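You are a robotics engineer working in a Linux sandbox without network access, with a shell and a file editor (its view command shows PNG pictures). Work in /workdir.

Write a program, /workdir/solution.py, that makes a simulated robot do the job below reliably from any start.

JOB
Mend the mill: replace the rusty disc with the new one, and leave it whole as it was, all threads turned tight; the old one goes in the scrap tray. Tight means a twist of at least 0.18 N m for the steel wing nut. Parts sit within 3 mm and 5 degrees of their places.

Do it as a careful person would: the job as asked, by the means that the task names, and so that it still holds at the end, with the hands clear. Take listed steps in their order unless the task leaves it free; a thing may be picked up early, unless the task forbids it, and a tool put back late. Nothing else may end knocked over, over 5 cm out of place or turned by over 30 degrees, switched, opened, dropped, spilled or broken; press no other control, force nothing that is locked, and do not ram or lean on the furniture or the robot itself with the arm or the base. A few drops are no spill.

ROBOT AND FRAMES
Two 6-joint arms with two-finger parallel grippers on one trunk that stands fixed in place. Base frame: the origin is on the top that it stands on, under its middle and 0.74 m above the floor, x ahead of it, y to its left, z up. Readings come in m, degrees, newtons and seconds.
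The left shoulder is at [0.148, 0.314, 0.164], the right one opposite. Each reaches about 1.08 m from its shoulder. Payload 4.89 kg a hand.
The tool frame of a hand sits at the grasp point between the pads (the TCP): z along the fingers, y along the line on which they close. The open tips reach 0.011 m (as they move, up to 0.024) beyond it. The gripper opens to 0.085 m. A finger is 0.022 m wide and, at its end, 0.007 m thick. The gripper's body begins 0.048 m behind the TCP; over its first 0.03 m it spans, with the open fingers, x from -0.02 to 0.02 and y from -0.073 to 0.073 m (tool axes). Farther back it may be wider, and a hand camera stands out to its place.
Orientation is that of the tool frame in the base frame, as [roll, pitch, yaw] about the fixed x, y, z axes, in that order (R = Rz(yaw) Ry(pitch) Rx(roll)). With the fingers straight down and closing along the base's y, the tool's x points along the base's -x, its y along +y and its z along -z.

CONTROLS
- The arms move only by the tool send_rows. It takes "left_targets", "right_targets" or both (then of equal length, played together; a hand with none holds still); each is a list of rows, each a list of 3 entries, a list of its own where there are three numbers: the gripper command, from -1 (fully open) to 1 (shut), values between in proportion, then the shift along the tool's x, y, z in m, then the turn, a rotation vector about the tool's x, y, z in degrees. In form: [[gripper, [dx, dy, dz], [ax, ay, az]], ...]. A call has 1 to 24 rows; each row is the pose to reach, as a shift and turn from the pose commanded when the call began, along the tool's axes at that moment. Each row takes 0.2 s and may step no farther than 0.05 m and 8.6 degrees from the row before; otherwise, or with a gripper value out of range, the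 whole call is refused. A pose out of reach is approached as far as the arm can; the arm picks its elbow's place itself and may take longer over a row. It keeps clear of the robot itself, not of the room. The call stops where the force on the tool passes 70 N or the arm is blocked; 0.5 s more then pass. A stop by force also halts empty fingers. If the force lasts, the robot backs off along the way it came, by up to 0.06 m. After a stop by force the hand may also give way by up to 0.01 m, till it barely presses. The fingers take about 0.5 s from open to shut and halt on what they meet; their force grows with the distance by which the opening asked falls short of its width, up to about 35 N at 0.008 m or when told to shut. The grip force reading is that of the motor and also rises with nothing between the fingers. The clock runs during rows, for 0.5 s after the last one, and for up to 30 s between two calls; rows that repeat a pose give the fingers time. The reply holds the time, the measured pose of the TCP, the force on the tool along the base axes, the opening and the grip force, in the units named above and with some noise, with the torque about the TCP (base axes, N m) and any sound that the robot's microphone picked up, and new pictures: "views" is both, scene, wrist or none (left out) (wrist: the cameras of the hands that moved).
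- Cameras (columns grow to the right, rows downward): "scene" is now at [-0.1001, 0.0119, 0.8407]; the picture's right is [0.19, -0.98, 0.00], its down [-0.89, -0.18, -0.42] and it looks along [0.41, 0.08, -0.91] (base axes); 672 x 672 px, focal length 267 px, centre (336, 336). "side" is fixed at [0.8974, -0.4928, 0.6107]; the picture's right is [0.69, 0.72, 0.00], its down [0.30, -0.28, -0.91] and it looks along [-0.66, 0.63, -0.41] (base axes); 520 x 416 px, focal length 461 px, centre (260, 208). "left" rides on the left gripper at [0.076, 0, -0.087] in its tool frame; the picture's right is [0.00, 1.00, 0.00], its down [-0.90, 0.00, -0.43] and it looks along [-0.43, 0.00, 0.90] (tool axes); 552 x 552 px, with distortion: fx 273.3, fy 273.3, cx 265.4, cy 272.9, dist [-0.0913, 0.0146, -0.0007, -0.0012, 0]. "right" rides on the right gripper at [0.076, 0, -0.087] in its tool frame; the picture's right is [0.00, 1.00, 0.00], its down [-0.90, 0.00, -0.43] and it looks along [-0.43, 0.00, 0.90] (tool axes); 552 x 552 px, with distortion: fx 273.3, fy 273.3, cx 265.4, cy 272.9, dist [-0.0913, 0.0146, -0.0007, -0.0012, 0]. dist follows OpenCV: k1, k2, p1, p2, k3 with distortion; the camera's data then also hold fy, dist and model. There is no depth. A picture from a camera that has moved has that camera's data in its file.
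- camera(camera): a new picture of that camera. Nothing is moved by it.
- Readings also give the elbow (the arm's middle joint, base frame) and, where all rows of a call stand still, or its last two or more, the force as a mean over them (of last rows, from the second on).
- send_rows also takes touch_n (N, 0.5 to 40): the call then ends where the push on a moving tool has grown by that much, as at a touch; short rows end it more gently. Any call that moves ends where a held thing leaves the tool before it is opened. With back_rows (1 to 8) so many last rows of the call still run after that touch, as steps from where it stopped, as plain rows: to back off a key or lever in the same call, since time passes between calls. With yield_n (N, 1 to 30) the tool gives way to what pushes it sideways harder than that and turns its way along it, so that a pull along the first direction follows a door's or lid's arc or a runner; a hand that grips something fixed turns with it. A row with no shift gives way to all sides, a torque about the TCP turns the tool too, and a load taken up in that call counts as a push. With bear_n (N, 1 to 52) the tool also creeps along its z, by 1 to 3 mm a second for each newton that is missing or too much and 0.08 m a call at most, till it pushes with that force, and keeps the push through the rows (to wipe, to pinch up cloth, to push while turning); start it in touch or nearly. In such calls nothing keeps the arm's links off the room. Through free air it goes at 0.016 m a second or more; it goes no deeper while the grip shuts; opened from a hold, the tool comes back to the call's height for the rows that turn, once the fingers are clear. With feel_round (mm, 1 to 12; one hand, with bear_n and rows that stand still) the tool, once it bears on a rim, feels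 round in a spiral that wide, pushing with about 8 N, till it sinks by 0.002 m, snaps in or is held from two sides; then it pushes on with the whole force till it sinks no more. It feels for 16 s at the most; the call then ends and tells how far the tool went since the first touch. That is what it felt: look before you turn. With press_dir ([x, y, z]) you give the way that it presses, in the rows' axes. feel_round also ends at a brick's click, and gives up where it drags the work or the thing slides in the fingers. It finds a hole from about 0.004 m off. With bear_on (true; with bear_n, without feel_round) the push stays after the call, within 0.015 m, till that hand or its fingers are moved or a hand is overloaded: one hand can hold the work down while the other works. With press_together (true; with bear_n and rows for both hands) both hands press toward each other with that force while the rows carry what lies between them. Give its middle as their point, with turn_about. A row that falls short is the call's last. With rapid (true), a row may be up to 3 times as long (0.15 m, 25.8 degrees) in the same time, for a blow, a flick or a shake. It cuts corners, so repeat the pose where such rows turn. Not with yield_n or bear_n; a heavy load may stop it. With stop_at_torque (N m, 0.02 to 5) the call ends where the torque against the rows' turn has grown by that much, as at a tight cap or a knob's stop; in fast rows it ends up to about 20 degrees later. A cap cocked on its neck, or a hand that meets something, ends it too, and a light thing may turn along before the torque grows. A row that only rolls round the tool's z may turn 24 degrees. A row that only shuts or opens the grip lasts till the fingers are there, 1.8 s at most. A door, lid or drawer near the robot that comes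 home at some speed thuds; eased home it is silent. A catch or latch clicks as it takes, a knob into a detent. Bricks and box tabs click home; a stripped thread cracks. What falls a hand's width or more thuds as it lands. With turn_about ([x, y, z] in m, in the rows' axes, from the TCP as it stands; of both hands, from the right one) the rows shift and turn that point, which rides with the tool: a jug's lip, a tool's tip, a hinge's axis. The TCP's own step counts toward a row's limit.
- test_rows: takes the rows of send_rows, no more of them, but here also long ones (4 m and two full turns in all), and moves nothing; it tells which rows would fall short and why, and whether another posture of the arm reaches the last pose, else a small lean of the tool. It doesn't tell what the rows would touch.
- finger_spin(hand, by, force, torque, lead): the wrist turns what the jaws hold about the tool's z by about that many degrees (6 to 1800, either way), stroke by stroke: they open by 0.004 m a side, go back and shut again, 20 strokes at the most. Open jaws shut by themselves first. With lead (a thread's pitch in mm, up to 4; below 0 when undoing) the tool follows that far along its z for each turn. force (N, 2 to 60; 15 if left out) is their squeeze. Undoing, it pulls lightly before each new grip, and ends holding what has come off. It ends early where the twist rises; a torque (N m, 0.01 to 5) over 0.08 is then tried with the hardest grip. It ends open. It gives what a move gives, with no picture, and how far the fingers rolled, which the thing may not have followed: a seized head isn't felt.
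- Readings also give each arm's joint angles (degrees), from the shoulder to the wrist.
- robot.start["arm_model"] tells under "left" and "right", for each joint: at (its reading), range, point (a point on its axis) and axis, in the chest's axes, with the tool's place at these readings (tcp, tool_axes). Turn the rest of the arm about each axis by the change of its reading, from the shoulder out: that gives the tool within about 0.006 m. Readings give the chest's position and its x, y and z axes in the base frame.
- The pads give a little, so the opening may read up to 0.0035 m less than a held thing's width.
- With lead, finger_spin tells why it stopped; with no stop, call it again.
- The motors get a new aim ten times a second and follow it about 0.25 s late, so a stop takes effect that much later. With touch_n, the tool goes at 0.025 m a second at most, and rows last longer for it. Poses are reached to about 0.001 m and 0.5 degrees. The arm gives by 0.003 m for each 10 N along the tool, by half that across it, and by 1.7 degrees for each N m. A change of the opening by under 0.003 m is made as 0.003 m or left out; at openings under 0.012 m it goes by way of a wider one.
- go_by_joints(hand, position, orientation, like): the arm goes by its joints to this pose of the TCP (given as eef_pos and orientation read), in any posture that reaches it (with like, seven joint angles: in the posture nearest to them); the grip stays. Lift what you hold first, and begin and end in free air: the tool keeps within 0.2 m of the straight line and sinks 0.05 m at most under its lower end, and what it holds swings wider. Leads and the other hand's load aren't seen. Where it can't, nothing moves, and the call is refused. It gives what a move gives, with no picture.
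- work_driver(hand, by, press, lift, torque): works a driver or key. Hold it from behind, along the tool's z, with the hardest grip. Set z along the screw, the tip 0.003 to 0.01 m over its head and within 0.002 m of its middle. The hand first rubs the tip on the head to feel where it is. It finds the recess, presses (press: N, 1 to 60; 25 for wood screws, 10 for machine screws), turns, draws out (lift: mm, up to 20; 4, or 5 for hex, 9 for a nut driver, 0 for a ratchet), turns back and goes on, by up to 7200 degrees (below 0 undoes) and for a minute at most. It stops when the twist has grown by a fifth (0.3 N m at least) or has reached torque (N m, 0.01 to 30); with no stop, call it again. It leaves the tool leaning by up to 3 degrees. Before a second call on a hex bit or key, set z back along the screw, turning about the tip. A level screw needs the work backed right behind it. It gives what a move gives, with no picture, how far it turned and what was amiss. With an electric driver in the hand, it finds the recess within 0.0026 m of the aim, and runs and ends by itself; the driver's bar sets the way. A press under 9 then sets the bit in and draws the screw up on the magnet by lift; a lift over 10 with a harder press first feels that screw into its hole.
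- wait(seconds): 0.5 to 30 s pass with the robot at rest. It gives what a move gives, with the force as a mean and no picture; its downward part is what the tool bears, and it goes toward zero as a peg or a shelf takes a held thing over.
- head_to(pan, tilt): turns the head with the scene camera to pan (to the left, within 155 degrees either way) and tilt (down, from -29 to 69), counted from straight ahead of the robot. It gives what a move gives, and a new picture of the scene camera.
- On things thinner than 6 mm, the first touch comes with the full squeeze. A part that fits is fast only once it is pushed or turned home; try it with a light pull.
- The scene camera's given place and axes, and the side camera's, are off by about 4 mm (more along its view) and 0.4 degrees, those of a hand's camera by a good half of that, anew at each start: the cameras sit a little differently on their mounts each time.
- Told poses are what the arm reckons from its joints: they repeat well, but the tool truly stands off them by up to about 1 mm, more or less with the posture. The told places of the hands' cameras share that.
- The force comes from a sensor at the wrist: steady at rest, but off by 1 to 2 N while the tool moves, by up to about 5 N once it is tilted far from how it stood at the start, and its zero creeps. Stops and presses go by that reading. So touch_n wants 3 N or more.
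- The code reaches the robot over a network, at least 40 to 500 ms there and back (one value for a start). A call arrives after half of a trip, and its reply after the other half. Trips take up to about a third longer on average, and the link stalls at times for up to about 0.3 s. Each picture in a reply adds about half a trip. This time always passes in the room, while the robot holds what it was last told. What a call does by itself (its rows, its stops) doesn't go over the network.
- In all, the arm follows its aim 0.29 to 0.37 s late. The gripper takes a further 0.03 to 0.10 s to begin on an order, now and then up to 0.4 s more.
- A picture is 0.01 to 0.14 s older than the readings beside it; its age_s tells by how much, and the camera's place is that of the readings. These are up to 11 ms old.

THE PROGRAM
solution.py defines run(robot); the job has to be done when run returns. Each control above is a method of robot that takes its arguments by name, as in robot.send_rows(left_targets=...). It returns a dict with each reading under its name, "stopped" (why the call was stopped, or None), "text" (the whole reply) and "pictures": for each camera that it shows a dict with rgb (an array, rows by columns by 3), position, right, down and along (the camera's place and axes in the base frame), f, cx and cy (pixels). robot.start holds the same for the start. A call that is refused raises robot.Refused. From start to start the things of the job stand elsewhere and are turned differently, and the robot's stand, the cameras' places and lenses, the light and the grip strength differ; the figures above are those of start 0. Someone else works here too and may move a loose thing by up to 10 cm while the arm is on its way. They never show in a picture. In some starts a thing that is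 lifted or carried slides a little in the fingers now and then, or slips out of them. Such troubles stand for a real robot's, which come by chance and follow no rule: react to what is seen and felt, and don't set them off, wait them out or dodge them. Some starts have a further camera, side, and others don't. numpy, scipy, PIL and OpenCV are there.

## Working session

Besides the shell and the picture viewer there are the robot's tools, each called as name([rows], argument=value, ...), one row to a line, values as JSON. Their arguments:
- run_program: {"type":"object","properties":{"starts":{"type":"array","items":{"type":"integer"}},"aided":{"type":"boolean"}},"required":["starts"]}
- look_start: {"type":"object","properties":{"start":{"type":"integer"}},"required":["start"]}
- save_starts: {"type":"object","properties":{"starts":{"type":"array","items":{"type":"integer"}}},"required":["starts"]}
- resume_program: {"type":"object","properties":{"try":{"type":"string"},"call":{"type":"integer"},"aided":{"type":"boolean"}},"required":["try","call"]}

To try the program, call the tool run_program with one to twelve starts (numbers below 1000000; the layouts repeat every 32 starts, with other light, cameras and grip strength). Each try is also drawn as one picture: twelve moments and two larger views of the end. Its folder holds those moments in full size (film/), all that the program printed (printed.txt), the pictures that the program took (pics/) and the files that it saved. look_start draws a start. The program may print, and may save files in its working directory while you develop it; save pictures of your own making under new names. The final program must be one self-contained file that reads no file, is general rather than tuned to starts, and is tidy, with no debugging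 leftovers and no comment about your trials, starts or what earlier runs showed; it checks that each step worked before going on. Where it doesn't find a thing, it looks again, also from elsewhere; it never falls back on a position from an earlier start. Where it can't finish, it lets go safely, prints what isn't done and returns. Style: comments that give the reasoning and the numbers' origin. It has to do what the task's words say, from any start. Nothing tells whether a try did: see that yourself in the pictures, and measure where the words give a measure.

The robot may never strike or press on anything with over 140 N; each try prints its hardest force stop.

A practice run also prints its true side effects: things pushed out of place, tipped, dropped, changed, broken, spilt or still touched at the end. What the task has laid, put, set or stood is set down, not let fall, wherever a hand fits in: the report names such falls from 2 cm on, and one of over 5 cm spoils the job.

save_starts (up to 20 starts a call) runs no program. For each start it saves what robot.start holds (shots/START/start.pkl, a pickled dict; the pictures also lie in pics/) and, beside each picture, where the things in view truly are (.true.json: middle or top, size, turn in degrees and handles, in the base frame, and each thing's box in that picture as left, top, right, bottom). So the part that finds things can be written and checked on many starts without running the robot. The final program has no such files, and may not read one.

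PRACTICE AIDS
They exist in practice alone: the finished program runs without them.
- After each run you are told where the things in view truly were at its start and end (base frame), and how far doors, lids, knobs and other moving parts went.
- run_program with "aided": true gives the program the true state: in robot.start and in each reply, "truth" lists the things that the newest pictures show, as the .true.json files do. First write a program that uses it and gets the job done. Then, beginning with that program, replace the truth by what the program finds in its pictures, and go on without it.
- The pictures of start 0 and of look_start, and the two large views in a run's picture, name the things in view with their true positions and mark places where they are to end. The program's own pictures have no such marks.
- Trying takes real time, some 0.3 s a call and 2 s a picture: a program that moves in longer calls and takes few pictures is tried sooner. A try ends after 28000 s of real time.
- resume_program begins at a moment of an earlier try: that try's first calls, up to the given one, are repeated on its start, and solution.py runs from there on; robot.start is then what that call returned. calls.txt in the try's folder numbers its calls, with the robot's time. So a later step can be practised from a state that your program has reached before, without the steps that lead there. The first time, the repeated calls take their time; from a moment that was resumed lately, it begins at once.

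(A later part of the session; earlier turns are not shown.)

run_program(starts=[140,142,143,144,146,149,150,151,152,153,155,160], aided=true)

```text
start 140: the program ran to its end; ended at 974 s after 465 calls; force stops 0; side effects: none; picture: runs/043_start140/film.png
truly, at the start (base frame, m): new disc middle [0.202, -0.274, 0.021], turned -171.0 degrees; mill yoke middle [0.093, -0.1, 0.124], turned -180.0 degrees; steel wing nut middle [0.066, -0.16, 0.125], turned 177.0 degrees; steel wing nut middle [0.066, -0.04, 0.125], turned 177.0 degrees; rusty disc middle [0.108, -0.1, 0.124], turned 0.0 degrees; nix scrap top [0.109, 0.156, 0.004], turned -95.0 degrees; hand mill crank middle [0.315, -0.101, 0.053], turned to 0.0 degrees (shut 0.0, open 360.0); leaflet middle [0.423, 0.138, 0.133], turned -86.0 degrees
truly, at the end (base frame, m): new disc middle [0.108, -0.1, 0.124], turned -89.0 degrees; mill yoke middle [0.093, -0.1, 0.124], turned 163.0 degrees; steel wing nut middle [0.066, -0.16, 0.125], turned 90.0 degrees; steel wing nut middle [0.066, -0.04, 0.125], turned 90.0 degrees; rusty disc middle [0.114, 0.152, 0.025], turned 146.0 degrees; nix scrap top [0.109, 0.156, 0.004], turned -95.0 degrees; hand mill crank middle [0.315, -0.101, 0.053], turned to 0.0 degrees (shut 0.0, open 360.0); scrap tray middle [0.109, 0.156, 0.015], turned -95.0 degrees
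truly, parts that move: hand mill crank turns from 0 (shut) to 360 (open) degrees: 0 at the start, 0 to 0 on the way, 0 at the end
Trouble: a part slipped out of the fingers.
The mill is mended.

start 142: the program ran to its end; ended at 854 s after 404 calls; force stops 0; side effects: none; picture: runs/043_start142/film.png
truly, at the start (base frame, m): new disc middle [0.209, -0.222, 0.021], turned -85.0 degrees; mill yoke middle [0.093, -0.1, 0.124], turned -180.0 degrees; steel wing nut middle [0.066, -0.16, 0.125], turned 177.0 degrees; steel wing nut middle [0.066, -0.04, 0.125], turned 177.0 degrees; rusty disc middle [0.108, -0.1, 0.124], turned 0.0 degrees; nix scrap top [0.185, 0.146, 0.004], turned -91.0 degrees; hand mill crank middle [0.315, -0.101, 0.053], turned to 0.0 degrees (shut 0.0, open 360.0); leaflet middle [0.439, 0.266, 0.133], turned -87.0 degrees
truly, at the end (base frame, m): new disc middle [0.108, -0.1, 0.124], turned -90.0 degrees; mill yoke middle [0.093, -0.1, 0.124], turned 86.0 degrees; steel wing nut middle [0.066, -0.16, 0.125], turned 90.0 degrees; steel wing nut middle [0.066, -0.04, 0.125], turned 90.0 degrees; rusty disc middle [0.186, 0.146, 0.025], turned 149.0 degrees; nix scrap top [0.185, 0.146, 0.004], turned -91.0 degrees; hand mill crank middle [0.315, -0.101, 0.053], turned to 0.0 degrees (shut 0.0, open 360.0)
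truly, parts that move: hand mill crank turns from 0 (shut) to 360 (open) degrees: 0 at the start, 0 to 0 on the way, 0 at the end
The mill is mended.

start 143: the program ran to its end; ended at 1162 s after 547 calls; force stops 0; side effects: none; picture: runs/043_start143/film.png
truly, at the start (base frame, m): new disc middle [0.087, -0.189, 0.021], turned 107.0 degrees; mill yoke middle [0.092, 0.0, 0.124], turned 180.0 degrees; steel wing nut middle [0.066, -0.06, 0.125], turned 177.0 degrees; steel wing nut middle [0.066, 0.06, 0.125], turned 177.0 degrees; rusty disc middle [0.108, 0.0, 0.124], turned 0.0 degrees; nix scrap top [0.081, 0.198, 0.004], turned -108.0 degrees; leaflet middle [0.355, 0.341, 0.133], turned -87.0 degrees
truly, at the end (base frame, m): new disc middle [0.108, 0.0, 0.124], turned 90.0 degrees; mill yoke middle [0.093, 0.0, 0.124], turned -125.0 degrees; steel wing nut middle [0.066, -0.06, 0.125], turned 90.0 degrees; steel wing nut middle [0.066, 0.06, 0.125], turned 90.0 degrees; rusty disc middle [0.084, 0.196, 0.025], turned -176.0 degrees; nix scrap top [0.082, 0.198, 0.004], turned -108.0 degrees; hand mill crank middle [0.315, -0.001, 0.053], turned to 0.0 degrees (shut 0.0, open 360.0); scrap tray middle [0.082, 0.198, 0.015], turned -108.0 degrees
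truly, parts that move: hand mill crank turns from 0 (shut) to 360 (open) degrees: 0 at the start, 0 to 0 on the way, 0 at the end
Trouble: a part slipped out of the fingers.
Trouble: the fingers missed the second nut.
Trouble: a part slipped out of the fingers.
The mill is mended.

start 144: the program ran to its end; ended at 1454 s after 658 calls; force stops 0; side effects: none; picture: runs/043_start144/film.png
truly, at the start (base frame, m): leaflet middle [0.354, 0.406, 0.133], turned -82.0 degrees
truly, at the end (base frame, m): new disc middle [0.108, 0.1, 0.124], turned 89.0 degrees; mill yoke middle [0.093, 0.1, 0.124], turned -49.0 degrees; steel wing nut middle [0.066, 0.04, 0.125], turned -90.0 degrees; steel wing nut middle [0.066, 0.16, 0.125], turned -90.0 degrees; rusty disc middle [0.088, 0.211, 0.025], turned 134.0 degrees; nix scrap top [0.086, 0.21, 0.004], turned -114.0 degrees; scrap tray middle [0.086, 0.21, 0.015], turned -114.0 degrees; hand mill crank middle [0.315, 0.099, 0.053], turned to 0.0 degrees (shut 0.0, open 360.0)
truly, parts that move: hand mill crank turns from 0 (shut) to 360 (open) degrees: 0 at the start, 0 to 0 on the way, 0 at the end
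Trouble: a part slipped out of the fingers.
Trouble: a part slipped out of the fingers.
Trouble: a part slipped out of the fingers.
The mill is mended.

start 146: the program ran to its end; ended at 1018 s after 518 calls; force stops 0; side effects: none; picture: runs/043_start146/film.png
truly, at the start (base frame, m): new disc middle [0.06, -0.262, 0.021], turned 18.0 degrees; mill yoke middle [0.092, 0.0, 0.124], turned 180.0 degrees; steel wing nut middle [0.066, -0.06, 0.125], turned 177.0 degrees; steel wing nut middle [0.066, 0.06, 0.125], turned 177.0 degrees; rusty disc middle [0.108, 0.0, 0.124], turned 0.0 degrees; nix scrap top [0.163, 0.164, 0.004], turned -83.0 degrees; leaflet middle [0.461, 0.312, 0.133], turned -91.0 degrees; hand mill crank middle [0.315, -0.001, 0.053], turned to 0.0 degrees (shut 0.0, open 360.0)
truly, at the end (base frame, m): new disc middle [0.108, 0.0, 0.124], turned -90.0 degrees; mill yoke middle [0.093, 0.0, 0.124], turned -144.0 degrees; steel wing nut middle [0.066, -0.06, 0.125], turned -90.0 degrees; steel wing nut middle [0.066, 0.06, 0.125], turned 90.0 degrees; rusty disc middle [0.166, 0.162, 0.025], turned 179.0 degrees; nix scrap top [0.163, 0.164, 0.004], turned -83.0 degrees; hand mill crank middle [0.315, -0.001, 0.053], turned to 0.0 degrees (shut 0.0, open 360.0); scrap tray middle [0.163, 0.164, 0.015], turned -83.0 degrees
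truly, parts that move: hand mill crank turns from 0 (shut) to 360 (open) degrees: 0 at the start, 0 to 0 on the way, 0 at the end
Trouble: the fingers missed the second nut.
The mill is mended.

start 149: the program ran to its end; ended at 917 s after 455 calls; force stops 0; side effects: none; picture: runs/043_start149/film.png
truly, at the start (base frame, m): new disc middle [0.088, -0.115, 0.021], turned 114.0 degrees; mill yoke middle [0.092, 0.0, 0.124], turned 180.0 degrees; steel wing nut middle [0.066, -0.06, 0.125], turned 177.0 degrees; steel wing nut middle [0.066, 0.06, 0.125], turned 177.0 degrees; rusty disc middle [0.108, 0.0, 0.124], turned 0.0 degrees; nix scrap top [0.159, 0.134, 0.004], turned -96.0 degrees; leaflet middle [0.402, 0.28, 0.133], turned -103.0 degrees; hand mill crank middle [0.315, -0.001, 0.053], turned to 0.0 degrees (shut 0.0, open 360.0)
truly, at the end (base frame, m): new disc middle [0.108, 0.0, 0.124], turned 90.0 degrees; mill yoke middle [0.093, 0.0, 0.124], turned -143.0 degrees; steel wing nut middle [0.066, -0.06, 0.125], turned 90.0 degrees; steel wing nut middle [0.066, 0.06, 0.125], turned 90.0 degrees; rusty disc middle [0.164, 0.131, 0.025], turned 167.0 degrees; nix scrap top [0.159, 0.134, 0.004], turned -96.0 degrees; hand mill crank middle [0.315, -0.001, 0.053], turned to 0.0 degrees (shut 0.0, open 360.0); scrap tray middle [0.159, 0.134, 0.015], turned -96.0 degrees
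truly, parts that move: hand mill crank turns from 0 (shut) to 360 (open) degrees: 0 at the start, 0 to 0 on the way, 0 at the end
The mill is mended.

start 150: the program ran to its end; ended at 2389 s after 1224 calls; force stops 0; side effects: none; picture: runs/043_start150/film.png
truly, at the start (base frame, m): new disc middle [0.03, -0.12, 0.021], turned -133.0 degrees; mill yoke middle [0.092, 0.0, 0.124], turned 180.0 degrees; steel wing nut middle [0.066, -0.06, 0.125], turned 177.0 degrees; steel wing nut middle [0.066, 0.06, 0.125], turned 177.0 degrees; rusty disc middle [0.108, 0.0, 0.124], turned 0.0 degrees; nix scrap top [0.127, 0.254, 0.004], turned -103.0 degrees; leaflet middle [0.368, 0.323, 0.133], turned -102.0 degrees
truly, at the end (base frame, m): new disc middle [0.108, 0.0, 0.124], turned -90.0 degrees; mill yoke middle [0.093, 0.0, 0.124], turned -51.0 degrees; steel wing nut middle [0.009, -0.172, 0.006], turned 34.0 degrees; steel wing nut middle [0.066, 0.06, 0.125], turned 90.0 degrees; rusty disc middle [0.137, 0.254, 0.025], turned -155.0 degrees; nix scrap top [0.127, 0.254, 0.004], turned -103.0 degrees; hand mill crank middle [0.315, -0.001, 0.053], turned to 0.0 degrees (shut 0.0, open 360.0)
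truly, parts that move: hand mill crank turns from 0 (shut) to 360 (open) degrees: 0 at the start, 0 to 0 on the way, 0 at the end
Trouble: a part slipped out of the fingers.
Trouble: the second nut can't be stood ready.
Trouble: the second nut can't be stood ready.
Trouble: the second nut can't be stood ready.
Trouble: the second nut can't be stood ready.
Trouble: the second nut can't be stood ready.
Trouble: a part slipped out of the fingers.
Trouble: a part slipped out of the fingers.
Trouble: the fingers missed the second nut.
Not done: screw the second nut on tight.

start 151: the program ran to its end; ended at 932 s after 453 calls; force stops 0; side effects: none; picture: runs/043_start151/film.png
truly, at the start (base frame, m): new disc middle [0.118, -0.238, 0.021], turned -177.0 degrees; mill yoke middle [0.092, 0.0, 0.124], turned 180.0 degrees; steel wing nut middle [0.066, -0.06, 0.125], turned 177.0 degrees; steel wing nut middle [0.066, 0.06, 0.125], turned 177.0 degrees; rusty disc middle [0.108, 0.0, 0.124], turned 0.0 degrees; nix scrap top [0.138, 0.22, 0.004], turned -97.0 degrees; leaflet middle [0.357, 0.311, 0.133], turned -92.0 degrees
truly, at the end (base frame, m): new disc middle [0.108, 0.0, 0.124], turned 90.0 degrees; mill yoke middle [0.093, 0.0, 0.124], turned -141.0 degrees; steel wing nut middle [0.066, -0.06, 0.125], turned 90.0 degrees; steel wing nut middle [0.066, 0.06, 0.125], turned 90.0 degrees; rusty disc middle [0.139, 0.22, 0.025], turned -164.0 degrees; nix scrap top [0.138, 0.22, 0.004], turned -97.0 degrees; hand mill crank middle [0.315, -0.001, 0.053], turned to 0.0 degrees (shut 0.0, open 360.0)
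truly, parts that move: hand mill crank turns from 0 (shut) to 360 (open) degrees: 0 at the start, 0 to 0 on the way, 0 at the end
The mill is mended.

start 152: the program ran to its end; ended at 1027 s after 552 calls; force stops 0; side effects: none; picture: runs/043_start152/film.png
truly, at the start (base frame, m): new disc middle [0.179, -0.194, 0.021], turned -84.0 degrees; mill yoke middle [0.092, 0.0, 0.124], turned 180.0 degrees; steel wing nut middle [0.066, -0.06, 0.125], turned 177.0 degrees; steel wing nut middle [0.066, 0.06, 0.125], turned 177.0 degrees; rusty disc middle [0.108, 0.0, 0.124], turned 0.0 degrees; nix scrap top [0.157, 0.179, 0.004], turned -124.0 degrees; leaflet middle [0.406, 0.235, 0.133], turned -79.0 degrees
truly, at the end (base frame, m): new disc middle [0.108, 0.0, 0.124], turned -90.0 degrees; mill yoke middle [0.093, 0.0, 0.124], turned -146.0 degrees; steel wing nut middle [0.066, -0.06, 0.125], turned -90.0 degrees; steel wing nut middle [0.066, 0.06, 0.125], turned 90.0 degrees; rusty disc middle [0.161, 0.177, 0.025], turned -177.0 degrees; nix scrap top [0.157, 0.179, 0.004], turned -124.0 degrees; hand mill crank middle [0.315, -0.001, 0.053], turned to 0.0 degrees (shut 0.0, open 360.0); scrap tray middle [0.157, 0.179, 0.015], turned -124.0 degrees
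truly, parts that move: hand mill crank turns from 0 (shut) to 360 (open) degrees: 0 at the start, 0 to 0 on the way, 0 at the end
Trouble: a part slipped out of the fingers.
Trouble: a part slipped out of the fingers.
The mill is mended.

start 153: the program ran to its end; ended at 874 s after 440 calls; force stops 0; side effects: none; picture: runs/043_start153/film.png
truly, at the start (base frame, m): new disc middle [0.138, -0.163, 0.021], turned 173.0 degrees; mill yoke middle [0.092, 0.0, 0.124], turned 180.0 degrees; steel wing nut middle [0.066, -0.06, 0.125], turned 177.0 degrees; steel wing nut middle [0.066, 0.06, 0.125], turned 177.0 degrees; rusty disc middle [0.108, 0.0, 0.124], turned 0.0 degrees; nix scrap top [0.055, 0.181, 0.004], turned -114.0 degrees; leaflet middle [0.356, 0.352, 0.133], turned -78.0 degrees; hand mill crank middle [0.315, -0.001, 0.053], turned to 0.0 degrees (shut 0.0, open 360.0)
truly, at the end (base frame, m): new disc middle [0.107, 0.0, 0.124], turned 90.0 degrees; mill yoke middle [0.093, 0.0, 0.124], turned -135.0 degrees; steel wing nut middle [0.066, -0.06, 0.125], turned 90.0 degrees; steel wing nut middle [0.066, 0.06, 0.125], turned 90.0 degrees; rusty disc middle [0.058, 0.181, 0.025], turned 176.0 degrees; nix scrap top [0.055, 0.181, 0.004], turned -114.0 degrees; scrap tray middle [0.055, 0.181, 0.015], turned -114.0 degrees; hand mill crank middle [0.315, -0.001, 0.053], turned to 0.0 degrees (shut 0.0, open 360.0)
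truly, parts that move: hand mill crank turns from 0 (shut) to 360 (open) degrees: 0 at the start, 0 to 0 on the way, 0 at the end
The mill is mended.

start 155: the program ran to its end; ended at 959 s after 454 calls; force stops 0; side effects: none; picture: runs/043_start155/film.png
truly, at the start (base frame, m): new disc middle [0.243, -0.153, 0.021], turned -120.0 degrees; mill yoke middle [0.092, 0.0, 0.124], turned 180.0 degrees; steel wing nut middle [0.066, -0.06, 0.125], turned 177.0 degrees; steel wing nut middle [0.066, 0.06, 0.125], turned 177.0 degrees; rusty disc middle [0.108, 0.0, 0.124], turned 0.0 degrees; nix scrap top [0.158, 0.227, 0.004], turned -84.0 degrees; leaflet middle [0.431, 0.354, 0.133], turned -101.0 degrees
truly, at the end (base frame, m): new disc middle [0.108, 0.0, 0.124], turned -90.0 degrees; mill yoke middle [0.093, 0.0, 0.124], turned -122.0 degrees; steel wing nut middle [0.066, -0.06, 0.125], turned 90.0 degrees; steel wing nut middle [0.066, 0.06, 0.125], turned 90.0 degrees; rusty disc middle [0.161, 0.227, 0.025], turned -168.0 degrees; nix scrap top [0.158, 0.227, 0.004], turned -84.0 degrees; hand mill crank middle [0.315, -0.001, 0.053], turned to 0.0 degrees (shut 0.0, open 360.0)
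truly, parts that move: hand mill crank turns from 0 (shut) to 360 (open) degrees: 0 at the start, 0 to 0 on the way, 0 at the end
The mill is mended.

start 160: the program ran to its end; ended at 902 s after 484 calls; force stops 0; side effects: none; picture: runs/043_start160/film.png
truly, at the start (base frame, m): new disc middle [0.135, 0.173, 0.021], turned -25.0 degrees; mill yoke middle [0.108, 0.1, 0.124], turned 0.0 degrees; steel wing nut middle [0.134, 0.16, 0.125], turned -3.0 degrees; steel wing nut middle [0.134, 0.04, 0.125], turned -3.0 degrees; rusty disc middle [0.092, 0.1, 0.124], turned 180.0 degrees; nix scrap top [0.145, -0.12, 0.004], turned 87.0 degrees
truly, at the end (base frame, m): new disc middle [0.092, 0.1, 0.124], turned 90.0 degrees; mill yoke middle [0.107, 0.1, 0.124], turned 9.0 degrees; steel wing nut middle [0.134, 0.16, 0.125], turned -90.0 degrees; steel wing nut middle [0.134, 0.04, 0.125], turned -90.0 degrees; rusty disc middle [0.145, -0.119, 0.025], turned -48.0 degrees; nix scrap top [0.145, -0.12, 0.004], turned 87.0 degrees; hand mill crank middle [-0.115, 0.101, 0.053], turned to 0.0 degrees (shut 0.0, open 360.0); scrap tray middle [0.145, -0.12, 0.015], turned 87.0 degrees
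truly, parts that move: hand mill crank turns from 0 (shut) to 360 (open) degrees: 0 at the start, 0 to 0 on the way, 0 at the end
Trouble: the fingers missed the first nut.
The mill is mended.
```

```bash
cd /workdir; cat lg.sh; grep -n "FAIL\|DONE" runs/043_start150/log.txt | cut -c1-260
```

```text
#!/bin/bash
# lg.sh run from to : compact log
sed -n "$2,$3p" runs/$1/log.txt | grep -v "spot \[\|landing\|press_wing" | sed 's/ y\[[-0-9,]*\]\/[0-9]*//; s/ R\[[-0-9,]*\]\/[0-9]*//; s/ N\[108,[-0-9,]*\]\/90//; s/stopped in row/r/; s/ < logged//; s/  */ /g; s/cpu0 //; s/ -> None//' | cut -c1-${4:-200}
12:DONE prepare #57 104.1 cpu 28 N[30,-120,21]/0 y[92,0,124]/90 n[66,-60,125]/90 n[66,60,125]/90 R[108,0,124]/90
21:DONE <lambda> #83 151.0 cpu 35 N[-4,-141,21]/0 y[92,0,124]/90 n[66,-60,125]/90 n[66,60,125]/90 R[108,0,124]/90
31:DONE undo_nut #141 290.2 cpu 45 N[-4,-141,21]/0 y[93,0,124]/90 n[66,-60,125]/90 n[0,-241,10]/0 R[108,0,124]/90
41:DONE undo_nut #195 415.1 cpu 50 N[-4,-141,21]/0 y[92,0,124]/90 n[-15,-302,10]/0 n[0,-241,10]/0 R[108,0,124]/90
45:DONE slide_yoke #204 433.2 cpu 51 N[-4,-141,21]/0 y[56,0,124]/93 n[-15,-302,10]/0 n[0,-241,10]/0 R[108,0,124]/90
57:DONE scrap_disc #257 527.3 cpu 65 N[-4,-141,21]/0 y[56,0,124]/93 n[-15,-302,10]/0 n[0,-241,10]/0 R[137,254,25]/0
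63:DONE fit_disc #281 585.5 cpu 73 N[108,0,124]/90 y[56,0,124]/93 n[-15,-302,10]/0 n[0,-241,10]/0 R[137,254,25]/0
68:DONE slide_yoke #290 600.6 cpu 73 N[108,0,124]/90 y[91,0,124]/90 n[-15,-302,10]/0 n[0,-241,10]/0 R[137,254,25]/0
85:DONE fit_nut #372 792.2 cpu 78 N[108,0,124]/90 y[93,0,124]/90 n[-15,-302,10]/0 n[66,60,125]/90 R[137,254,25]/0
90:FAIL Slip('a part slipped out of the fingers') #388 821.5 check_load < send < travel < put_on < fit_nut < logged N[108,0,124]/90 y[93,0,124]/90 n[161,-150,10]/180 n[66,60,125]/90 R[137,254,25]/0
117:FAIL Trouble("the second nut can't be stood ready") #527 1092.5 ready < put_on < fit_nut < logged N[108,0,124]/90 y[93,0,124]/90 n[168,-153,10]/180 n[66,60,125]/90 R[137,254,25]/0
143:FAIL Trouble("the second nut can't be stood ready") #656 1340.0 ready < put_on < fit_nut < logged N[108,0,124]/90 y[93,0,124]/90 n[180,-156,10]/180 n[66,60,125]/90 R[137,254,25]/0
168:FAIL Trouble("the second nut can't be stood ready") #785 1569.7 ready < put_on < fit_nut < logged N[108,0,124]/90 y[93,0,124]/90 n[187,-159,10]/180 n[66,60,125]/90 R[137,254,25]/0
194:FAIL Trouble("the second nut can't be stood ready") #913 1819.9 ready < put_on < fit_nut < logged N[108,0,124]/90 y[93,0,124]/90 n[191,-161,10]/180 n[66,60,125]/90 R[137,254,25]/0
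219:FAIL Trouble("the second nut can't be stood ready") #1034 2049.4 ready < put_on < fit_nut < logged 
247:FAIL Slip('a part slipped out of the fingers') #1152 2267.3 check_load < send < travel < set_down < transfer < ready < put_on < fit_nut < logged N[108,0,124]/90 y[93,0,124]/90 n[-3,-214,10]/0 n[66,60,125]/90 R[137,254,25]/0
260:FAIL Slip('a part slipped out of the fingers') #1197 2342.6 check_load < send < travel < put_on < fit_nut < logged N[108,0,124]/90 y[93,0,124]/90 n[30,-202,7]/90 n[66,60,125]/90 R[137,254,25]/0
267:FAIL Trouble('the fingers missed the second nut') #1219 2378.9 clasp < g < take < pick_up < pick_up < transfer < ready < put_on < fit_nut < logged N[108,0,124]/90 y[93,0,124]/90 n[9,-172,6]/117 n[66,60,125]/90 R[137,254,25]/0
```

```bash
cd /workdir; ./lg.sh 043_start150 86 117 230; echo ...; ./lg.sh 043_start150 220 268 230
```

```text
 find second nut <[ -15.3 -302.2 0.3] up1.00 y15> err [-0.3 -0.2 0.1] views 1 proof 0.35 #377 798.5
 pick second nut <[ -15.3 -302.2 0.3] up1.00 y-165> tilt 75 to axis 75 (0.032,0.0045)
 clasp ['second nut'] #383 809.9 w 4.0 n[-15,-302,10]/0 n[66,60,125]/90
 #387 820.3 r 24: the held thing left the tool [ -2.6 -118.6 130.9] [-0.6, 0.4, -0.3] 0.0
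FAIL Slip('a part slipped out of the fingers') #388 821.5 check_load < send < travel < put_on < fit_nut n[161,-150,10]/180 n[66,60,125]/90
 find second nut <[ 160.4 -150.3 20. ] up-1.00 y159> err [-0.6 -0.3 0.2] views 3 proof 0.33 #401 842.8
 best get at the second nut (<[ 160.4 -150.3 42. ] up-1.00 y0>,.,-0.035) gap 17
 #408 863.5 r 13: touch [ 160.4 -150.3 43.5] [-0.2, 0.1, 1.1] 0.0
 find second nut <[ 161.4 -151. 20. ] up-1.00 y158> err None views 3 proof 0.44 #423 887.4
 best get at the second nut (<[ 161.4 -151. 42. ] up-1.00 y0>,.,-0.0351) gap 17
 #429 904.1 r 14: touch [ 161.2 -151.1 43.8] [-0.3, 0.2, 1.1] 0.0
 find second nut <[ 162.8 -151.4 20. ] up-1.00 y-22> err None views 3 proof 0.29 #443 927.9
 best get at the second nut (<[ 162.8 -151.4 42. ] up-1.00 y0>,.,-0.0352) gap 17
 #449 941.2 r 14: touch [ 162.6 -151.6 43.7] [0.0, 0.2, 1.1] 0.0
 find second nut <[ 162.9 -152.3 20. ] up-1.00 y-21> err [-1.1 -1.3 0.2] views 4 proof 0.54 #468 973.2
 best get at the second nut (<[ 162.9 -152.3 42. ] up-1.00 y0>,.,-0.0353) gap 17
 #474 986.9 r 14: touch [ 163.1 -152.4 43.8] [0.0, 0.0, 1.1] 0.0
 find second nut <[ 165.5 -152.9 20. ] up-1.00 y-22> err [-0.5 -0.9 0.2] views 3 proof 0.37 #491 1013.2
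 best get at the second nut (<[ 165.5 -152.9 42. ] up-1.00 y0>,.,-0.0353) gap 17
 #498 1032.3 r 14: touch [ 164.7 -152.9 43.6] [-0.1, 0.0, 1.4] 0.0
 find second nut <[ 166.4 -153.5 20. ] up-1.00 y158> err [-0.6 -0.5 0.2] views 4 proof 0.34 #517 1064.3
 best get at the second nut (<[ 166.4 -153.5 42. ] up-1.00 y0>,.,-0.0354) gap 17
 #525 1086.9 r 15: touch [ 165.7 -153.5 43.6] [-0.2, -0.1, 0.8] 0.0
FAIL Trouble("the second nut can't be stood ready") #527 1092.5 ready < put_on < fit_nut n[168,-153,10]/180 n[66,60,125]/90
...
 find second nut <[ 192.7 -162.3 20. ] up-1.00 y159> err None views 3 proof 0.41 #1047 2067.5
 best get at the second nut (<[ 192.7 -162.3 42. ] up-1.00 y-75>,.,-0.036) gap 17
 #1054 2087.3 r 14: touch [ 193.7 -162. 43.6] [-0.5, -0.3, 1.8] 0.0
 find second nut <[ 194.5 -162.8 20. ] up-1.00 y159> err [-0.5 -0.8 0.2] views 4 proof 0.49 #1074 2118.9
 best get at the second nut (<[ 194.5 -162.8 42. ] up-1.00 y75>,.,-0.036) gap 13
 #1080 2133.4 r 14: touch [ 194. -162.4 43.7] [-0.2, -0.4, 1.7] 0.0
 find second nut <[ 194.8 -162.7 20. ] up-1.00 y-21> err None views 3 proof 0.32 #1096 2161.1
 best get at the second nut (<[ 194.8 -162.7 42. ] up-1.00 y-135>,.,-0.036) gap 17
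 #1102 2175.5 r 14: touch [ 194.9 -162.4 43.7] [-0.3, 0.6, 1.5] 0.0
 find second nut <[ 189.2 -185.7 10.8] up-0.45 y176> err [-0.2 -0.9 0.3] views 3 proof 0.33 #1116 2196.5
 best set down the second nut (<[ -13.1 -221.6 0.3] up1.00 y60>,20,-0.0134) gap 1
 pick second nut <[ 189.2 -185.7 10.8] up-0.45 y176> tilt 15 to axis 102 (0.05,0.0345,0.004)
 clasp ['second nut'] #1127 2216.8 w 36.0 n[190,-176,7]/114 n[66,60,125]/90
 #1134 2242.0 r 10: touch [ -30.6 -211.9 14.5] [1.0, 1.4, 3.6] 0.036
 let_go [] #1136 2245.0 w 50.4 n[-18,-220,10]/0 n[66,60,125]/90
 find second nut <[ -13.1 -221.6 0.3] up1.00 y60> err [ 4.9 -1.6 0.2] views 1 proof 0.07 #1140 2251.0
 best set down the second nut (<[ -3.5 -161.5 0. ] up1.00 y165>,0,-0.0137) gap 11
 pick second nut <[ -13.1 -221.6 0.3] up1.00 y60> tilt 30 to axis 30 (0.03,None,0)
 clasp ['second nut'] #1147 2259.8 w 4.0 n[-14,-222,11]/0 n[66,60,125]/90
 #1151 2266.1 r 6: the held thing left the tool [ 2. -193.6 55.3] [-0.1, 0.6, 1.9] 0.0
FAIL Slip('a part slipped out of the fingers') #1152 2267.3 check_load < send < travel < set_down < transfer < ready < put_on < fit_nut n[-3,-214,10]/0 n[66,60,125]/90
 find second nut <[ -3.2 -214.7 0.3] up1.00 y76> err [-0.2 -0.7 0.1] views 3 proof 0.31 #1165 2286.3
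 best set down the second nut (<[ -3.3 -181.5 0. ] up1.00 y-180>,0,-0.0131) gap 11
 pick second nut <[ -3.2 -214.7 0.3] up1.00 y76> tilt 30 to axis 30 (0.03,None,0)
 clasp ['second nut'] #1173 2301.3 w 4.0 n[-3,-214,10]/0 n[66,60,125]/90
 #1179 2315.2 r 10: touch [ -19.9 -181.2 34.8] [-0.6, 1.4, 1.5] 0.004
 let_go [] #1181 2318.2 w 30.0 n[-4,-181,10]/0 n[66,60,125]/90
 find second nut <[ -3.3 -181.5 0. ] up1.00 y-180> err [ 0.7 -0.5 -0.1] views 1 proof 0.20 #1185 2321.8
 pick second nut <[ -3.3 -181.5 0. ] up1.00 y-180> tilt 75 to axis 75 (0.032,0.0045)
 clasp ['second nut'] #1192 2335.3 w 4.0 n[-4,-182,10]/1 n[66,60,125]/90
 #1196 2341.4 r 5: the held thing left the tool [ -1.4 -180.7 62. ] [-0.2, 1.5, 0.2] 0.0
FAIL Slip('a part slipped out of the fingers') #1197 2342.6 check_load < send < travel < put_on < fit_nut n[30,-202,7]/90 n[66,60,125]/90
 find second nut <[ 23.4 -195.9 7.3] up0.00 y42> err [-0. -1.2 0.3] views 3 proof 0.47 #1209 2358.7
 best set down the second nut (<[ -23. -183.6 7.3] up0.00 y102>,0,-0.0292) gap 8
 pick second nut <[ 23.4 -195.9 7.3] up0.00 y42> tilt 30 to axis 120 (0.05,0.0345,0.004)
 let_go [] #1219 2378.9 w 50.0 n[9,-172,6]/117 n[66,60,125]/90
FAIL Trouble('the fingers missed the second nut') #1219 2378.9 clasp < g < take < pick_up < pick_up < transfer < ready < put_on < fit_nut n[9,-172,6]/117 n[66,60,125]/90
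GAVE UP fit_nut #1219 2378.9 cpu 382 n[9,-172,6]/117 n[66,60,125]/90
```

```bash
cd /workdir; for s in 143 146 160; do echo == $s; n=$(grep -n "fingers missed" runs/043_start$s/log.txt | cut -d: -f1); ./lg.sh 043_start$s $((n-7)) $((n+4)) 250; done
```

```text
== 143
 find second nut <[ -18.5 -315.4 7.3] up0.00 y1> err [0.7 0.7 0.3] views 3 proof 0.36 #395 844.0
 best set down the second nut (<[ -3.3 -180. 7.3] up0.00 y-89>,0,-0.0253) gap 8
 pick second nut <[ -18.5 -315.4 7.3] up0.00 y1> tilt 45 to axis 133 (0.05,0.0345,0.004)
 #402 858.7 r 1: the held thing left the tool [ -21. -318.4 24.8] [1.5, -0.6, 1.6] 0.004
 let_go [] #404 862.0 w 50.4 n[-23,-311,10]/0 n[66,60,125]/90
FAIL Trouble('the fingers missed the second nut') #404 862.0 clasp < g < take < pick_up < pick_up < transfer < ready < put_on < fit_nut n[-23,-311,10]/0 n[66,60,125]/90
 find second nut <[ -22.9 -311.6 0.3] up1.00 y105> err [ 0.1 -0.6 0.1] views 4 proof 0.14 #420 883.6
 best set down the second nut (<[ -3.1 -140.2 0. ] up1.00 y-15>,0,-0.0143) gap 11
== 146
 poke ['first nut'] #358 727.3 cpu0
 tighten ['first nut'] #358 727.3 cpu1
 on_axis first nut (0,170) views 2 match 0.17 #366 n[-19,-299,10]/0 n[66,60,125]/90
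DONE fit_nut #366 734.1 cpu 75 n[-19,-299,10]/0 n[66,60,125]/90
 find second nut <[ -19.3 -299.5 0. ] up1.00 y180> err [-0.3 -0.5 -0.1] views 1 proof 0.20 #372 742.4
 pick second nut <[ -19.3 -299.5 0. ] up1.00 y180> tilt 75 to axis 75 (0.032,0.0045)
 let_go [] #380 756.7 w 31.9 n[64,-291,10]/0 n[66,60,125]/90
FAIL Trouble('the fingers missed the second nut') #380 756.7 clasp < g < take < pick_up < pick_up < put_on < fit_nut n[64,-291,10]/0 n[66,60,125]/90
 find second nut <[ 64.4 -289.8 0.3] up1.00 y-4> err [0.4 1.2 0.1] views 3 proof 0.37 #393 773.7
 best set down the second nut (<[ 226. -180. 0.3] up1.00 y-34>,0,-0.0261) gap 9
== 160
 clasp ['yoke'] #281 504.5 w 16.8 N[92,100,124]/90 n[206,-261,10]/0 n[221,139,10]/0
 #282 508.3 r 15: touch [104.5 159.8 138.1] [1.4, 0.5, 0.5] 0.0168
 let_go [] #284 510.8 w 30.4 N[92,100,124]/90 n[206,-261,10]/0 n[221,139,10]/0
DONE slide_yoke #284 510.8 cpu 60 N[92,100,124]/90 n[206,-261,10]/0 n[221,139,10]/0
 find first nut <[221.7 138.4 0.3] up1.00 y30> err [ 0.7 -0.6 0.1] views 1 proof 0.40 #288 513.4
 pick first nut <[221.7 138.4 0.3] up1.00 y30> tilt 75 to axis 75 (0.032,0.0045)
 let_go [] #296 527.2 w 32.0 N[92,100,124]/90 n[206,-261,10]/0 n[189,204,10]/0
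FAIL Trouble('the fingers missed the first nut') #296 527.2 clasp < g < take < pick_up < pick_up < put_on < fit_nut N[92,100,124]/90 n[206,-261,10]/0 n[189,204,10]/0
 find first nut <[190.1 203.3 0.3] up1.00 y31> err [ 1.1 -0.7 0.1] views 3 proof 0.40 #309 544.8
 best set down the first nut (<[206. 19.3 0. ] up1.00 y-0>,0,-0.018) gap 11
```

```bash
cd /workdir; for s in 140 143 144 152; do echo == $s; grep -B1 -A1 "FAIL Slip" runs/043_start$s/log.txt | sed 's/ y\[[-0-9,]*\]\/[0-9]*//; s/stopped in row/r/; s/ < logged//; s/  */ /g' | cut -c1-240; done; grep -h "press " runs/043_start*/log.txt | cut -c1-150
```

```text
== 140
 #73 137.6 r 4: the held thing left the tool [ 214.5 -266.4 147.4] [0.3, 0.4, -1.3] 0.0
FAIL Slip('a part slipped out of the fingers') #74 138.7 check_load < send < travel < set_down < transfer < ready < <lambda> N[208,-262,21]/0 n[66,-160,125]/90 n[66,-40,125]/90 R[108,-100,124]/90
 spot ['new disc'] -> (0.771,<[ 207.4 -262.7 0. ] up1.00 y-0>) #78 143.0 cpu3
== 143
 #382 827.2 r 8: the held thing left the tool [ -25.2 -283. 50.3] [0.0, -0.5, -1.3] 0.0
FAIL Slip('a part slipped out of the fingers') #383 828.4 check_load < send < travel < put_on < fit_nut N[108,0,124]/90 n[-19,-326,7]/90 n[66,60,125]/90 R[84,196,25]/0
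 spot ['second nut'] -> (0.429,<[ -17.4 -316.2 7.3] up0.00 y-2>) #387 832.4 cpu1
--
 #430 906.9 r 2: the held thing left the tool [ -29.7 -286.5 61.7] [0.9, -1.2, -0.5] 0.0
FAIL Slip('a part slipped out of the fingers') #431 908.0 check_load < send < line < transfer < ready < put_on < fit_nut N[108,0,124]/90 n[-26,-299,10]/0 n[66,60,125]/90 R[84,196,25]/0
 spot ['second nut'] -> (0.289,<[ -25.2 -299.2 0.3] up1.00 y101>) #436 916.2 cpu1
== 144
 #284 634.9 r 24: the held thing left the tool [ 50.9 -168.1 60.1] [1.1, -0.6, 0.2] 0.0
FAIL Slip('a part slipped out of the fingers') #285 636.1 check_load < send < travel < put_on < fit_nut N[108,100,124]/90 n[-18,-298,10]/0 n[85,-216,6]/117 R[88,211,25]/0
 spot ['first nut'] -> (0.463,<[ 79. -209.3 10.8] up-0.45 y44>) #289 639.9 cpu4
--
 #360 797.9 r 4: the held thing left the tool [101.4 22.9 180.6] [-0.1, -0.5, -0.1] 0.0
FAIL Slip('a part slipped out of the fingers') #361 799.2 check_load < send < travel < put_on < fit_nut N[108,100,124]/90 n[-18,-298,10]/0 n[48,-87,6]/117 R[88,211,25]/0
 spot ['first nut'] -> (0.375,<[ 55.9 -90.3 10.8] up-0.45 y-111>) #365 805.5 cpu5
--
 #409 897.4 r 16: the held thing left the tool [ 69.7 -132.5 58.3] [1.0, 0.4, -0.7] 0.0
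FAIL Slip('a part slipped out of the fingers') #410 898.6 check_load < send < travel < set_down < transfer < ready < put_on < fit_nut N[108,100,124]/90 n[-18,-298,10]/0 n[46,-122,6]/117 R[88,211,25]/0
 spot ['first nut'] -> (0.624,<[ 55.5 -122.6 10.8] up-0.45 y-99>) #414 903.4 cpu5
== 152
 #385 723.3 r 12: the held thing left the tool [ -22. -262.2 47.6] [1.5, -2.4, -0.8] 0.0
FAIL Slip('a part slipped out of the fingers') #386 724.2 check_load < send < travel < put_on < fit_nut N[108,0,124]/90 n[-29,-299,10]/0 n[66,60,125]/90 R[161,177,25]/0
 spot ['second nut'] -> (0.446,<[ -28.6 -299.3 0.3] up1.00 y16>) #390 728.1 cpu1
--
 #409 760.7 r 23: the held thing left the tool [ -17.2 -140.4 113.1] [0.4, -1.0, 0.2] 0.0
FAIL Slip('a part slipped out of the fingers') #410 761.7 check_load < send < travel < put_on < fit_nut N[108,0,124]/90 n[16,-153,6]/117 n[66,60,125]/90 R[161,177,25]/0
 spot ['second nut'] -> (0.628,<[ 22.9 -148.2 10.8] up-0.45 y-55>) #414 763.9 cpu5
    press True 9@33/8N 14@34/13N 19@36/17N 21@38/19N 22@41/19N 24@42/21N 26@43/22N 28@45/23N 28@45/23N 29@46/23N 32@47/26N
    press True 11@21/10N 14@23/12N 19@25/14N 21@29/17N 22@30/17N 26@32/20N 26@33/21N 27@34/23N 28@35/25N 33@28/29N
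    press True 8@35/7N 14@36/12N 18@35/15N 20@37/17N 22@41/19N 24@42/21N 26@43/22N 27@44/23N 31@45/26N
    press True 8@19/6N 14@20/11N 17@22/14N 20@27/16N 23@30/18N 25@31/19N 27@34/21N 27@35/22N 30@36/25N
    press True 1@-30/1N -1@-19/1N 8@-16/7N 14@-14/12N 18@-8/16N 20@-6/17N 23@-2/19N 25@1/21N 25@4/21N 28@6/23N 29@8/24N 29@9/24N 32@12/26N
    press True 16@30/13N 17@30/13N 20@32/16N 21@34/17N 25@36/20N 25@37/20N 28@39/22N 30@41/23N 31@42/25N
    press True -1@-3/1N 5@6/4N 8@7/7N 15@9/11N 16@14/13N 19@16/15N 21@20/16N 23@23/18N 26@25/20N 28@27/22N 29@28/23N 30@29/24N 31@30/27N
    press True 7@3/6N 12@4/11N 17@6/15N 20@8/17N 22@14/19N 23@15/21N 27@20/23N 29@22/24N 30@23/25N 31@24/26N
    press True -0@-29/1N -0@-18/1N 8@-15/7N 15@-10/13N 16@-8/15N 19@-3/17N 21@0/19N 23@4/20N 25@6/22N 27@8/24N 28@9/23N 31@12/25N
    press True 9@31/8N 15@31/13N 20@31/17N 21@32/17N 24@35/20N 26@37/21N 27@39/22N 28@40/23N 30@40/24N 32@41/26N
    press True 10@-15/8N 16@-14/13N 19@-8/16N 21@-5/17N 23@-3/19N 26@1/22N 30@1/24N 28@2/24N 33@4/27N
    press True 14@30/11N 19@31/15N 20@32/16N 24@33/18N 26@34/22N 25@36/22N 29@38/26N 32@39/27N
    press True 7@-14/6N 16@-12/13N 18@-8/16N 22@-4/19N 23@-0/20N 22@1/20N 25@2/21N 27@6/24N 28@7/23N 28@8/23N 31@10/26N
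    press True 9@-12/7N 16@-10/12N 22@-9/16N 22@-7/16N 24@-4/20N 28@-2/22N 24@-2/22N 28@2/25N 25@4/25N 27@5/27N 31@6/29N
    press True 14@27/13N 17@27/14N 21@29/17N 23@32/19N 26@35/21N 27@36/22N 29@38/23N 32@39/25N
    press True 5@-11/4N 11@-10/10N 18@-8/16N 21@-2/19N 24@0/22N 24@2/22N 26@4/24N 28@8/26N 28@9/25N 31@11/27N
    press True 11@28/9N 13@29/13N 18@30/17N 21@34/19N 22@35/20N 25@38/22N 26@39/23N 27@40/23N 31@42/26N
    press True 0@-20/1N 5@-14/4N 14@-14/11N 18@-7/14N 19@-5/15N 23@-1/18N 24@1/19N 23@1/19N 27@2/22N 29@5/24N 30@6/25N
    press True 14@29/12N 18@30/16N 22@32/18N 24@33/19N 27@36/21N 29@38/23N 28@38/22N 29@39/23N 30@42/26N
    press True -1@-33/1N 0@-20/1N 8@-19/7N 14@-13/13N 17@-11/15N 19@-7/18N 22@-2/20N 24@0/21N 25@1/22N 26@5/23N 28@6/25N 29@8/25N 30@9/26N
    press True 9@27/7N 15@28/11N 21@29/16N 24@32/18N 26@35/20N 28@36/22N 28@37/23N 29@38/24N 33@40/28N
    press True 9@20/8N 16@23/13N 19@24/15N 22@28/17N 25@30/20N 26@30/22N 31@34/25N
    press True 8@23/7N 15@25/12N 20@27/16N 22@28/19N 25@33/20N 25@34/21N 29@36/23N 29@36/26N 37@31/32N
```

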